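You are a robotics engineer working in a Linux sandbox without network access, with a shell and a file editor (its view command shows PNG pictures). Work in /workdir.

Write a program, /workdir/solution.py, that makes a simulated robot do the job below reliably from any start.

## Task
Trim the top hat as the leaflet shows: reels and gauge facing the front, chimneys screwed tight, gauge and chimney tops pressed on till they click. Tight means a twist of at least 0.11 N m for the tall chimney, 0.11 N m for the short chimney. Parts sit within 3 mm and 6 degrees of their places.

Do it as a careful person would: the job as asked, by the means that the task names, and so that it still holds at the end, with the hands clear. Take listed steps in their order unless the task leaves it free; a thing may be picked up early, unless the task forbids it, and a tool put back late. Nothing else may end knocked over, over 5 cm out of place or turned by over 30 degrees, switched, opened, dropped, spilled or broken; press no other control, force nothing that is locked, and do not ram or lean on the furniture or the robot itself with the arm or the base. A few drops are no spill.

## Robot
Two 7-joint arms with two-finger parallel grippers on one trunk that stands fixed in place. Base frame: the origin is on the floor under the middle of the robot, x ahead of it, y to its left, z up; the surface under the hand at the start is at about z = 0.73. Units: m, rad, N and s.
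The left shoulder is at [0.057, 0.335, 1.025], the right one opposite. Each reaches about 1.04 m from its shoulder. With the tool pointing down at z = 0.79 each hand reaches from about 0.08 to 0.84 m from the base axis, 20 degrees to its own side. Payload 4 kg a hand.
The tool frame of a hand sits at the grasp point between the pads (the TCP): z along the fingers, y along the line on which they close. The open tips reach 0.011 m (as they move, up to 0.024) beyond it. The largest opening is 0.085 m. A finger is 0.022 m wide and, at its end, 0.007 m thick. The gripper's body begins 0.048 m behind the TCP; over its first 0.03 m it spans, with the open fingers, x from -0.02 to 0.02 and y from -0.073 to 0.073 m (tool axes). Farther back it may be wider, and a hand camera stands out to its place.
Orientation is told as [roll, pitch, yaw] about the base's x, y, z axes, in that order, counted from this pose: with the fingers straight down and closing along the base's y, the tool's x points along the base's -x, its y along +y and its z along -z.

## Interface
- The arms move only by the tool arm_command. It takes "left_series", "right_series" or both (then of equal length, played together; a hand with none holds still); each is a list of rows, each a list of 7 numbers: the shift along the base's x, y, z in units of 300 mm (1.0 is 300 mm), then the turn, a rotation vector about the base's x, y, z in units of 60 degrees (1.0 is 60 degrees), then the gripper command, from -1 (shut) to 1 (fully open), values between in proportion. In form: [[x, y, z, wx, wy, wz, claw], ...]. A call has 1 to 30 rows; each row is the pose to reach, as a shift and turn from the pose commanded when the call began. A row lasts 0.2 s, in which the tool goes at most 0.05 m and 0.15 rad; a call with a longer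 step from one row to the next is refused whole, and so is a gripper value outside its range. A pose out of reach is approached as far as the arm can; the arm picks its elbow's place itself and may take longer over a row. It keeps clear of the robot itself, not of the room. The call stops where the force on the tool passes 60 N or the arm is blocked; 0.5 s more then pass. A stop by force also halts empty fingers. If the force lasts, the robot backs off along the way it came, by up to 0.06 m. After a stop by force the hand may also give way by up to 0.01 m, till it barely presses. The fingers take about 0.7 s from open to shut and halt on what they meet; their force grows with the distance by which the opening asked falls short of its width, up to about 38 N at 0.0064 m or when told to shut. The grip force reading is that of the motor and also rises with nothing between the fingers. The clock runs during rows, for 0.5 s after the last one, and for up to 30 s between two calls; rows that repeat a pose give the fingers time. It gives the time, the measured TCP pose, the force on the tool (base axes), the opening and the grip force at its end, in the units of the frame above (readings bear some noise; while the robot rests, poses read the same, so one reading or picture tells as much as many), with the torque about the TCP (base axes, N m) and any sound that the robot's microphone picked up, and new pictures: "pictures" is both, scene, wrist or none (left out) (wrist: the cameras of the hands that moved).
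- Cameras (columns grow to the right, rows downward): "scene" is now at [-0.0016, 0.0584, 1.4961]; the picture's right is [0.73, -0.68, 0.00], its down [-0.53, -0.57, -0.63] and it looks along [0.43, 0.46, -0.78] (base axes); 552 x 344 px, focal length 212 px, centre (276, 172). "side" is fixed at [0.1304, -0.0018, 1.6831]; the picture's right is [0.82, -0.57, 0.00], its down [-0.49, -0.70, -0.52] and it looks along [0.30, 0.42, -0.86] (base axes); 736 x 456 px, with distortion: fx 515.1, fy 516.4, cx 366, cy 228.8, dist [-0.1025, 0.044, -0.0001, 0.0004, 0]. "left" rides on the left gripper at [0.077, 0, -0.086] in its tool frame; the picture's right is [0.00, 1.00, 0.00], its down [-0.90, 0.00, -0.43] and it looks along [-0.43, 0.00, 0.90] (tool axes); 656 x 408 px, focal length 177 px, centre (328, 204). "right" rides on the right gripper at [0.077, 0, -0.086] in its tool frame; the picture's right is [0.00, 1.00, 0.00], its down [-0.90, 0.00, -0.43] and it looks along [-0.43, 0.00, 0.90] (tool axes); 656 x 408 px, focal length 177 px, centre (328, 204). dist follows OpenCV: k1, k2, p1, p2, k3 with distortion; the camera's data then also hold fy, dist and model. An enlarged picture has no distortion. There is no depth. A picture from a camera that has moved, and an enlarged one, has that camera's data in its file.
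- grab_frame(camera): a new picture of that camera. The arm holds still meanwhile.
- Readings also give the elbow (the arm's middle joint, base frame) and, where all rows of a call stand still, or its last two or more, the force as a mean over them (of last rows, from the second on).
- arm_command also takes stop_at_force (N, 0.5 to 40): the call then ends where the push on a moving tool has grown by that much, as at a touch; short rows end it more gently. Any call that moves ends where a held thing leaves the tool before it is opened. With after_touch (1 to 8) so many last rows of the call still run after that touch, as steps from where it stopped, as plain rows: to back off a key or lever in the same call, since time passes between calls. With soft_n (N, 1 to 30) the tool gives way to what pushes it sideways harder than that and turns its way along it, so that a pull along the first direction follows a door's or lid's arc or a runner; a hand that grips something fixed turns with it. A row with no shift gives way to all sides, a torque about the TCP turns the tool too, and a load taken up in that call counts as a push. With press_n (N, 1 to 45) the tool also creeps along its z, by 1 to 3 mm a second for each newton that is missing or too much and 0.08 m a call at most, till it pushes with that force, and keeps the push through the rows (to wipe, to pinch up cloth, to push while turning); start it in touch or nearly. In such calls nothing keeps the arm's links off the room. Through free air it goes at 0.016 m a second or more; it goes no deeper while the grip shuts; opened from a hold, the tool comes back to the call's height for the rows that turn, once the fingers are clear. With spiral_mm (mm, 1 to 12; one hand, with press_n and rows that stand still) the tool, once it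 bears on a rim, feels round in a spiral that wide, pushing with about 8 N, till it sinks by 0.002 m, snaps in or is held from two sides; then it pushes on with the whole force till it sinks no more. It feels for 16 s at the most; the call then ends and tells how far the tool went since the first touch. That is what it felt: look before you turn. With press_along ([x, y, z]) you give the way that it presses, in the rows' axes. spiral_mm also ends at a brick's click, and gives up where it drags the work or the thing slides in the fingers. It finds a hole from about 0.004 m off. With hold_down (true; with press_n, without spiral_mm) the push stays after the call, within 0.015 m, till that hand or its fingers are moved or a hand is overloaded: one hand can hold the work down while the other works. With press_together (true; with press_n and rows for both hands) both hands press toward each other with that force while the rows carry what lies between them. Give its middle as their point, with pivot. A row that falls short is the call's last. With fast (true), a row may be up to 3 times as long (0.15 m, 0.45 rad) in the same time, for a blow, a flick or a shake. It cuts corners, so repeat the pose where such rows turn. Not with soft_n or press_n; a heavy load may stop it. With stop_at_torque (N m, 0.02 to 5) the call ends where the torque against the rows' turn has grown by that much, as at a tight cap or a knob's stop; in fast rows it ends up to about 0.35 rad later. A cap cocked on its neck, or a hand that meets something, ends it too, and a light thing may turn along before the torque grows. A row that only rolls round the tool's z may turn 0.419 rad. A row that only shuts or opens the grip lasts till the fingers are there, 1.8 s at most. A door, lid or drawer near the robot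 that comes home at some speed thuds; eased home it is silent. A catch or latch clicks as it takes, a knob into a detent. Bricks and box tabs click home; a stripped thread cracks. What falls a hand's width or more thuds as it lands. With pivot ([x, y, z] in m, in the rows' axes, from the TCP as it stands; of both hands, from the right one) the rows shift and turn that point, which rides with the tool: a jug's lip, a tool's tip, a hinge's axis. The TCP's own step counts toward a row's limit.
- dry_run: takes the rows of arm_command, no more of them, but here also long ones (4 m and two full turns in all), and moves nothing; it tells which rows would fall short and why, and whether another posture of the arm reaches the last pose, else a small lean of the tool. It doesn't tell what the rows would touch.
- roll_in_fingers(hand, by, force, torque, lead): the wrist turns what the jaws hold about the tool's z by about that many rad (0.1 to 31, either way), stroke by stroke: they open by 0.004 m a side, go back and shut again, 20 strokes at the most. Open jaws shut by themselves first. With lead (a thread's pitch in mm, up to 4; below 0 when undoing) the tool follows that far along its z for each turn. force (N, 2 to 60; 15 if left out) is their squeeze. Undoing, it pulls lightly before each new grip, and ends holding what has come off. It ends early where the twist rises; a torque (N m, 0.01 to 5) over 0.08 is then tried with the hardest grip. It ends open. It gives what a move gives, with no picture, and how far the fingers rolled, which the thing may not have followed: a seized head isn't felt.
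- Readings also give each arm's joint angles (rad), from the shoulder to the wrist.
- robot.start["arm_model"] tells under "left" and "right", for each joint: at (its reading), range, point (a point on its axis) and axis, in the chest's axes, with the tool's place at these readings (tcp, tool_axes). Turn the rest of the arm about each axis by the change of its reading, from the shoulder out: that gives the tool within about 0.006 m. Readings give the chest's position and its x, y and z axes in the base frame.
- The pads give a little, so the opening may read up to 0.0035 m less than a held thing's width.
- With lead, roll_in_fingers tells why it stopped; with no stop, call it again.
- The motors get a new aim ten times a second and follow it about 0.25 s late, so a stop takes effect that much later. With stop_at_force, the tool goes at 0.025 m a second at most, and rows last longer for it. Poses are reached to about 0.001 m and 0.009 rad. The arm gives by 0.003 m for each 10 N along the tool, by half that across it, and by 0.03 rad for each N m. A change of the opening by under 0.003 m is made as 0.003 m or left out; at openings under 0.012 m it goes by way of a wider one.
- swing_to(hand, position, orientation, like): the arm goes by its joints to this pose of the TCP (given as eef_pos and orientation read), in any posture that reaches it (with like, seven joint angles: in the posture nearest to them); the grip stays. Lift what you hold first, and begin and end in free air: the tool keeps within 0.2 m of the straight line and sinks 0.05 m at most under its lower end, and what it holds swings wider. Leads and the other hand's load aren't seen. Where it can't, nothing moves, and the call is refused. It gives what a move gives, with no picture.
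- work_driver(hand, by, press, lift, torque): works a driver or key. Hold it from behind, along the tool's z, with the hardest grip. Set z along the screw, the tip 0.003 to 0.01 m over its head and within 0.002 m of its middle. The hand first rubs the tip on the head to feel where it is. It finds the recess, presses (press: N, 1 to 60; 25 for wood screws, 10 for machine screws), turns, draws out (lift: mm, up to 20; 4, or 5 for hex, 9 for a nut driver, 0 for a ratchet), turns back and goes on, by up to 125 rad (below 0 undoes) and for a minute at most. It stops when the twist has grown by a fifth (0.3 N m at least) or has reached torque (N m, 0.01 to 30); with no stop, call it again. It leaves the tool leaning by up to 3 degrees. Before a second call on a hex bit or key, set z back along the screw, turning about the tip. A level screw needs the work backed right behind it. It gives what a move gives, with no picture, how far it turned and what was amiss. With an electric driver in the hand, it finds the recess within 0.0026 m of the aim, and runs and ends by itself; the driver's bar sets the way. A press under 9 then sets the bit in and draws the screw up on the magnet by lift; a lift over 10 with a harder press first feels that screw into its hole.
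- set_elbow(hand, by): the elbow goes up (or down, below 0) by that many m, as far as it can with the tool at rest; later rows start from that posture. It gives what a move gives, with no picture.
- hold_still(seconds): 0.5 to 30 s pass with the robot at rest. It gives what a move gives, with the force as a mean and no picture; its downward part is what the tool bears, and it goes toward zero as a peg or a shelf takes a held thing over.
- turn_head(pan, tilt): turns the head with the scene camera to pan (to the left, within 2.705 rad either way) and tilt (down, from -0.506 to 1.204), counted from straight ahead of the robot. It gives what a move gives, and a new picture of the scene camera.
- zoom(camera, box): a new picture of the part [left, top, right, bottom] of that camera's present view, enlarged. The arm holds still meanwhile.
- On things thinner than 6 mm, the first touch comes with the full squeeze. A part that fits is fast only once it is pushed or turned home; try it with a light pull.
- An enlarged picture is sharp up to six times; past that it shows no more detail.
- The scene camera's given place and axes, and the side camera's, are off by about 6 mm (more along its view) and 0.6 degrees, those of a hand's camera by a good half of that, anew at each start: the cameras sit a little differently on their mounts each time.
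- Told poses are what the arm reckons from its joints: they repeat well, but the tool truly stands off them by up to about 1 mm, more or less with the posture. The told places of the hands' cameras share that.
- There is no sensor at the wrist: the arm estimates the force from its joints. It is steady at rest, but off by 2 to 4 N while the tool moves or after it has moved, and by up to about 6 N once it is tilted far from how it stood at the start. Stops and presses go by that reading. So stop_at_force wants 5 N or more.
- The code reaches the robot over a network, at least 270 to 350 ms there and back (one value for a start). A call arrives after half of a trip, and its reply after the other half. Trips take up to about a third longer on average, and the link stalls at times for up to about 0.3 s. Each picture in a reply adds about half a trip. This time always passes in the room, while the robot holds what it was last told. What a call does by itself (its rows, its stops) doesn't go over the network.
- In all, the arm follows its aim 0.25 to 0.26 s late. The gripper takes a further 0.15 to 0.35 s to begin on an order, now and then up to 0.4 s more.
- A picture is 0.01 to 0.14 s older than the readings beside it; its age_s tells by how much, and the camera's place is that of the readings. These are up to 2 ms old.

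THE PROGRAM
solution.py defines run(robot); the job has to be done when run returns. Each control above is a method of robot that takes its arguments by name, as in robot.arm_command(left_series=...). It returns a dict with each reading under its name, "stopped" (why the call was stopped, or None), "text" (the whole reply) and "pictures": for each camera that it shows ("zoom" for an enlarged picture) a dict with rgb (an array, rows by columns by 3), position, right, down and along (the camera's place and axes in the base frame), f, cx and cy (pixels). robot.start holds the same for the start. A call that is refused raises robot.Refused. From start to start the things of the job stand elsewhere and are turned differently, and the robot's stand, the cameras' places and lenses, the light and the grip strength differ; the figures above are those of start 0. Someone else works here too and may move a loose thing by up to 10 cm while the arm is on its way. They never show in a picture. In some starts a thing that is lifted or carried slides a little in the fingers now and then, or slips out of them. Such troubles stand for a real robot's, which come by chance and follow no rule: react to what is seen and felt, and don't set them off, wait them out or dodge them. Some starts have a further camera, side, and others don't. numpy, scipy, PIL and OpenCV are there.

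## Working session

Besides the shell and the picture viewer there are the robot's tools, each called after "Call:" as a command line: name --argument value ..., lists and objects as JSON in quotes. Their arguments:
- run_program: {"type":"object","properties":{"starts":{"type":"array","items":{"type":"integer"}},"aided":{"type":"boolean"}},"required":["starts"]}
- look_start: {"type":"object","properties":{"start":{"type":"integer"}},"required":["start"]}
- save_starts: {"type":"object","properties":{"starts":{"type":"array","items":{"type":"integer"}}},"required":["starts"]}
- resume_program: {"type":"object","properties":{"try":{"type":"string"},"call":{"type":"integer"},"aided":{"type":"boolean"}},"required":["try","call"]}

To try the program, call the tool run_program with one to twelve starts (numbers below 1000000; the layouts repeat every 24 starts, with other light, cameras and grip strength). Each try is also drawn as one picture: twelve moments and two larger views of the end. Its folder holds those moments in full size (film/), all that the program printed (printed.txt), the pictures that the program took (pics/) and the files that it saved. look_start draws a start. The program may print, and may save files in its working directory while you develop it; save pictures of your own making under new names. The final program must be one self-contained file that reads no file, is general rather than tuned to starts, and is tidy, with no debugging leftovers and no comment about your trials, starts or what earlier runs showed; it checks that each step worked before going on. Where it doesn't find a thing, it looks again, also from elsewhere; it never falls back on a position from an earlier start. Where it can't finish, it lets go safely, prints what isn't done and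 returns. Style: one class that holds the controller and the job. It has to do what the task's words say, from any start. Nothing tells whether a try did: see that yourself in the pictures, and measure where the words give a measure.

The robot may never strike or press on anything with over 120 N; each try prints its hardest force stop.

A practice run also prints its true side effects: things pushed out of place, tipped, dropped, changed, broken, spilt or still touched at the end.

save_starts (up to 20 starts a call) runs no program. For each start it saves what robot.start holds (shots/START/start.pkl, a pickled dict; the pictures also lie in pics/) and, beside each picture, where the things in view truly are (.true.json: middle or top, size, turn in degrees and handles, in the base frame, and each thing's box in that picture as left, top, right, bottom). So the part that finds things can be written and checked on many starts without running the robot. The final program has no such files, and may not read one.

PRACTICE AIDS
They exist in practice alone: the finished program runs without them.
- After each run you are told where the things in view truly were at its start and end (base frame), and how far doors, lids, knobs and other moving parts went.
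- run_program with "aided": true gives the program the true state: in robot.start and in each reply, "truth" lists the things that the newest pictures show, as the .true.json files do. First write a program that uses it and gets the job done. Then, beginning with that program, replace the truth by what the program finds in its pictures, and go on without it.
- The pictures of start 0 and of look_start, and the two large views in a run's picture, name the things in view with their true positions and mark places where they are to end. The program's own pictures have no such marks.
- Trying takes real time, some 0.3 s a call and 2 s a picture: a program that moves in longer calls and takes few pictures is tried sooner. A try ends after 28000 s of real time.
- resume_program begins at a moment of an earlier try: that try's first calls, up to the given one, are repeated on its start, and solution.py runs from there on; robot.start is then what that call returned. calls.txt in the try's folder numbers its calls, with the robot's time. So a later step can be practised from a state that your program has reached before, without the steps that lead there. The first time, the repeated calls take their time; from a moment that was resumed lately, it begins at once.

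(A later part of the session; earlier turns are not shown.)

Call:
run_program --starts '[73,74,76,79]' --aided true

```text
start 73: the program ran to its end; ended at 1116 s after 499 calls; force stops 0; side effects: none; picture: runs/042_start73/film.png
truly, at the start (base frame, m): felt top hat middle [0.431, 0.545, 0.794], turned -90.0 degrees; leather hatband middle [0.437, 0.915, 0.756], turned -33.0 degrees; red thread reel middle [0.292, 0.268, 0.757], turned -25.0 degrees; yellow thread reel middle [0.306, 0.395, 0.757], turned -90.0 degrees; green thread reel middle [0.311, 0.215, 0.757], turned -90.0 degrees; blue thread reel middle [0.306, 0.335, 0.757], turned -90.0 degrees; purple thread reel middle [0.366, 0.24, 0.757], turned -90.0 degrees; copper feather middle [0.556, 0.29, 0.8], turned -90.0 degrees; copper feather middle [0.556, 0.23, 0.8], turned -90.0 degrees; crown plate middle [0.456, 0.34, 0.748], turned -4.0 degrees; tall chimney middle [0.491, 0.22, 0.773], turned -90.0 degrees; cone cowl middle [0.376, 0.151, 0.751], turned -67.0 degrees; short chimney middle [0.438, 0.213, 0.752], turned -130.0 degrees; ball whistle middle [0.439, 0.148, 0.752], turned -165.0 degrees; steam gauge middle [0.551, 0.365, 0.769], turned -90.0 degrees; grey project board middle [0.431, 0.545, 0.746], turned -90.0 degrees
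truly, at the end (base frame, m): felt top hat middle [0.433, 0.546, 0.793], turned -92.0 degrees; leather hatband middle [0.417, 0.547, 0.76], turned -92.0 degrees; red thread reel middle [0.364, 0.638, 0.764], turned 74.0 degrees; yellow thread reel middle [0.331, 0.599, 0.764], turned -10.0 degrees; green thread reel middle [0.318, 0.55, 0.764], turned 17.0 degrees; blue thread reel middle [0.327, 0.5, 0.764], turned 39.0 degrees; purple thread reel middle [0.358, 0.46, 0.764], turned -115.0 degrees; copper feather middle [0.49, 0.464, 0.809], turned 37.0 degrees; copper feather middle [0.497, 0.623, 0.809], turned -39.0 degrees; crown plate middle [0.43, 0.546, 0.839], turned -92.0 degrees; tall chimney middle [0.45, 0.579, 0.867], turned 162.0 degrees; cone cowl middle [0.45, 0.579, 0.903], turned -9.0 degrees; short chimney middle [0.448, 0.511, 0.856], turned -54.0 degrees; ball whistle middle [0.448, 0.511, 0.882], turned -118.0 degrees; steam gauge middle [0.408, 0.547, 0.863], turned -92.0 degrees; grey project board middle [0.431, 0.545, 0.746], turned -90.0 degrees
The hat is trimmed.
real 2972 s, sim 1116 s, pictures 162

start 74: the program ran to its end; ended at 1036 s after 488 calls; force stops 0; side effects: none; picture: runs/042_start74/film.png
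truly, at the start (base frame, m): felt top hat middle [0.742, 0.106, 0.794], turned -135.0 degrees; leather hatband middle [0.956, 0.319, 0.756], turned -81.0 degrees; red thread reel middle [0.459, -0.006, 0.757], turned 82.0 degrees; yellow thread reel middle [0.548, 0.088, 0.757], turned -135.0 degrees; green thread reel middle [0.424, -0.042, 0.757], turned -135.0 degrees; blue thread reel middle [0.506, 0.046, 0.757], turned -135.0 degrees; purple thread reel middle [0.483, -0.076, 0.757], turned 142.0 degrees; copper feather middle [0.651, -0.163, 0.8], turned -135.0 degrees; copper feather middle [0.608, -0.205, 0.8], turned -135.0 degrees; crown plate middle [0.602, -0.071, 0.748], turned -135.0 degrees; tall chimney middle [0.555, -0.166, 0.773], turned -135.0 degrees; cone cowl middle [0.428, -0.121, 0.751], turned -159.0 degrees; short chimney middle [0.509, -0.12, 0.762], turned -135.0 degrees; ball whistle middle [0.444, 0.078, 0.743], turned -68.0 degrees; steam gauge middle [0.7, -0.106, 0.769], turned -135.0 degrees; grey project board middle [0.742, 0.106, 0.746], turned -135.0 degrees
truly, at the end (base frame, m): felt top hat middle [0.756, 0.105, 0.794], turned -134.0 degrees; leather hatband middle [0.745, 0.115, 0.76], turned -135.0 degrees; red thread reel middle [0.769, 0.217, 0.764], turned 77.0 degrees; yellow thread reel middle [0.719, 0.212, 0.764], turned -146.0 degrees; green thread reel middle [0.675, 0.185, 0.764], turned -91.0 degrees; blue thread reel middle [0.648, 0.142, 0.764], turned -77.0 degrees; purple thread reel middle [0.642, 0.092, 0.764], turned -137.0 degrees; copper feather middle [0.855, 0.117, 0.809], turned -83.0 degrees; copper feather middle [0.742, 0.005, 0.809], turned 172.0 degrees; crown plate middle [0.754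, 0.107, 0.84], turned -134.0 degrees; tall chimney middle [0.791, 0.118, 0.867], turned -119.0 degrees; cone cowl middle [0.791, 0.118, 0.904], turned -114.0 degrees; short chimney middle [0.744, 0.069, 0.856], turned -179.0 degrees; ball whistle middle [0.744, 0.069, 0.883], turned -66.0 degrees; steam gauge middle [0.738, 0.123, 0.864], turned -132.0 degrees
The hat is trimmed.
real 2682 s, sim 1036 s, pictures 137

start 76: the program ran to its end; ended at 1544 s after 634 calls; force stops 0; side effects: none; picture: runs/042_start76/film.png
truly, at the start (base frame, m): felt top hat middle [0.788, 0.092, 0.794], turned -135.0 degrees; leather hatband middle [1.019, 0.316, 0.756], turned -16.0 degrees; red thread reel middle [0.51, -0.013, 0.757], turned -135.0 degrees; yellow thread reel middle [0.594, 0.072, 0.757], turned -135.0 degrees; green thread reel middle [0.486, -0.06, 0.757], turned -125.0 degrees; blue thread reel middle [0.552, 0.03, 0.757], turned -135.0 degrees; purple thread reel middle [0.522, -0.089, 0.757], turned 52.0 degrees; copper feather middle [0.699, -0.178, 0.8], turned -135.0 degrees; copper feather middle [0.656, -0.221, 0.8], turned -135.0 degrees; crown plate middle [0.649, -0.087, 0.748], turned -135.0 degrees; tall chimney middle [0.603, -0.182, 0.773], turned -135.0 degrees; cone cowl middle [0.504, -0.209, 0.751], turned -16.0 degrees; short chimney middle [0.557, -0.136, 0.762], turned -135.0 degrees; ball whistle middle [0.499, -0.126, 0.752], turned -136.0 degrees; steam gauge middle [0.748, -0.121, 0.769], turned -135.0 degrees
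truly, at the end (base frame, m): felt top hat middle [0.815, 0.123, 0.794], turned -117.0 degrees; leather hatband middle [0.801, 0.131, 0.76], turned -117.0 degrees; red thread reel middle [0.793, 0.235, 0.764], turned -92.0 degrees; yellow thread reel middle [0.746, 0.215, 0.764], turned -127.0 degrees; green thread reel middle [0.714, 0.176, 0.764], turned -77.0 degrees; blue thread reel middle [0.701, 0.127, 0.764], turned -77.0 degrees; purple thread reel middle [0.711, 0.077, 0.764], turned 135.0 degrees; copper feather middle [0.733, -0.145, 0.8], turned -158.0 degrees; copper feather middle [0.833, 0.025, 0.809], turned -170.0 degrees; crown plate middle [0.813, 0.125, 0.84], turned -117.0 degrees; tall chimney middle [0.845, 0.146, 0.867], turned 177.0 degrees; cone cowl middle [0.845, 0.146, 0.903], turned 29.0 degrees; short chimney middle [0.814, 0.085, 0.856], turned 178.0 degrees; ball whistle middle [0.814, 0.085, 0.882], turned -87.0 degrees; steam gauge middle [0.793, 0.135, 0.863], turned -119.0 degrees
Stopped: no way to bring the left feather to its place.
Not done: left feather.
real 3265 s, sim 1544 s, pictures 204

start 79: the program ran to its end; ended at 1464 s after 691 calls; force stops 0; side effects: none; picture: runs/042_start79/film.png
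truly, at the start (base frame, m): felt top hat middle [0.4, 0.55, 0.794], turned -90.0 degrees; leather hatband middle [0.333, 0.873, 0.756], turned -140.0 degrees; red thread reel middle [0.275, 0.28, 0.757], turned -90.0 degrees; yellow thread reel middle [0.275, 0.4, 0.757], turned -90.0 degrees; green thread reel middle [0.27, 0.235, 0.757], turned 42.0 degrees; blue thread reel middle [0.275, 0.34, 0.757], turned -90.0 degrees; purple thread reel middle [0.345, 0.232, 0.757], turned -31.0 degrees; copper feather middle [0.525, 0.295, 0.8], turned -90.0 degrees; copper feather middle [0.525, 0.235, 0.8], turned -90.0 degrees; crown plate middle [0.459, 0.136, 0.748], turned -158.0 degrees; tall chimney middle [0.46, 0.225, 0.773], turned -90.0 degrees; cone cowl middle [0.222, 0.29, 0.742], turned 104.0 degrees; short chimney middle [0.395, 0.225, 0.762], turned -90.0 degrees; ball whistle middle [0.598, 0.21, 0.743], turned -106.0 degrees; steam gauge middle [0.52, 0.37, 0.769], turned -90.0 degrees; grey project board middle [0.4, 0.55, 0.746], turned -90.0 degrees
truly, at the end (base frame, m): felt top hat middle [0.399, 0.551, 0.793], turned -93.0 degrees; leather hatband middle [0.386, 0.552, 0.76], turned -94.0 degrees; red thread reel middle [0.336, 0.645, 0.764], turned 1.0 degrees; yellow thread reel middle [0.302, 0.607, 0.764], turned 20.0 degrees; green thread reel middle [0.287, 0.559, 0.764], turned -169.0 degrees; blue thread reel middle [0.295, 0.509, 0.764], turned 114.0 degrees; purple thread reel middle [0.325, 0.467, 0.764], turned -101.0 degrees; copper feather middle [0.467, 0.627, 0.809], turned -43.0 degrees; copper feather middle [0.457, 0.468, 0.809], turned 35.0 degrees; crown plate middle [0.396, 0.551, 0.838], turned -93.0 degrees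; tall chimney middle [0.417, 0.584, 0.866], turned 48.0 degrees; cone cowl middle [0.417, 0.584, 0.902], turned -80.0 degrees; short chimney middle [0.414, 0.516, 0.855], turned 139.0 degrees; ball whistle middle [0.414, 0.516, 0.881], turned -96.0 degrees; steam gauge middle [0.374, 0.552, 0.862], turned -93.0 degrees; grey project board middle [0.4, 0.551, 0.746], turned -90.0 degrees
The hat is trimmed.
real 4099 s, sim 1464 s, pictures 240
```

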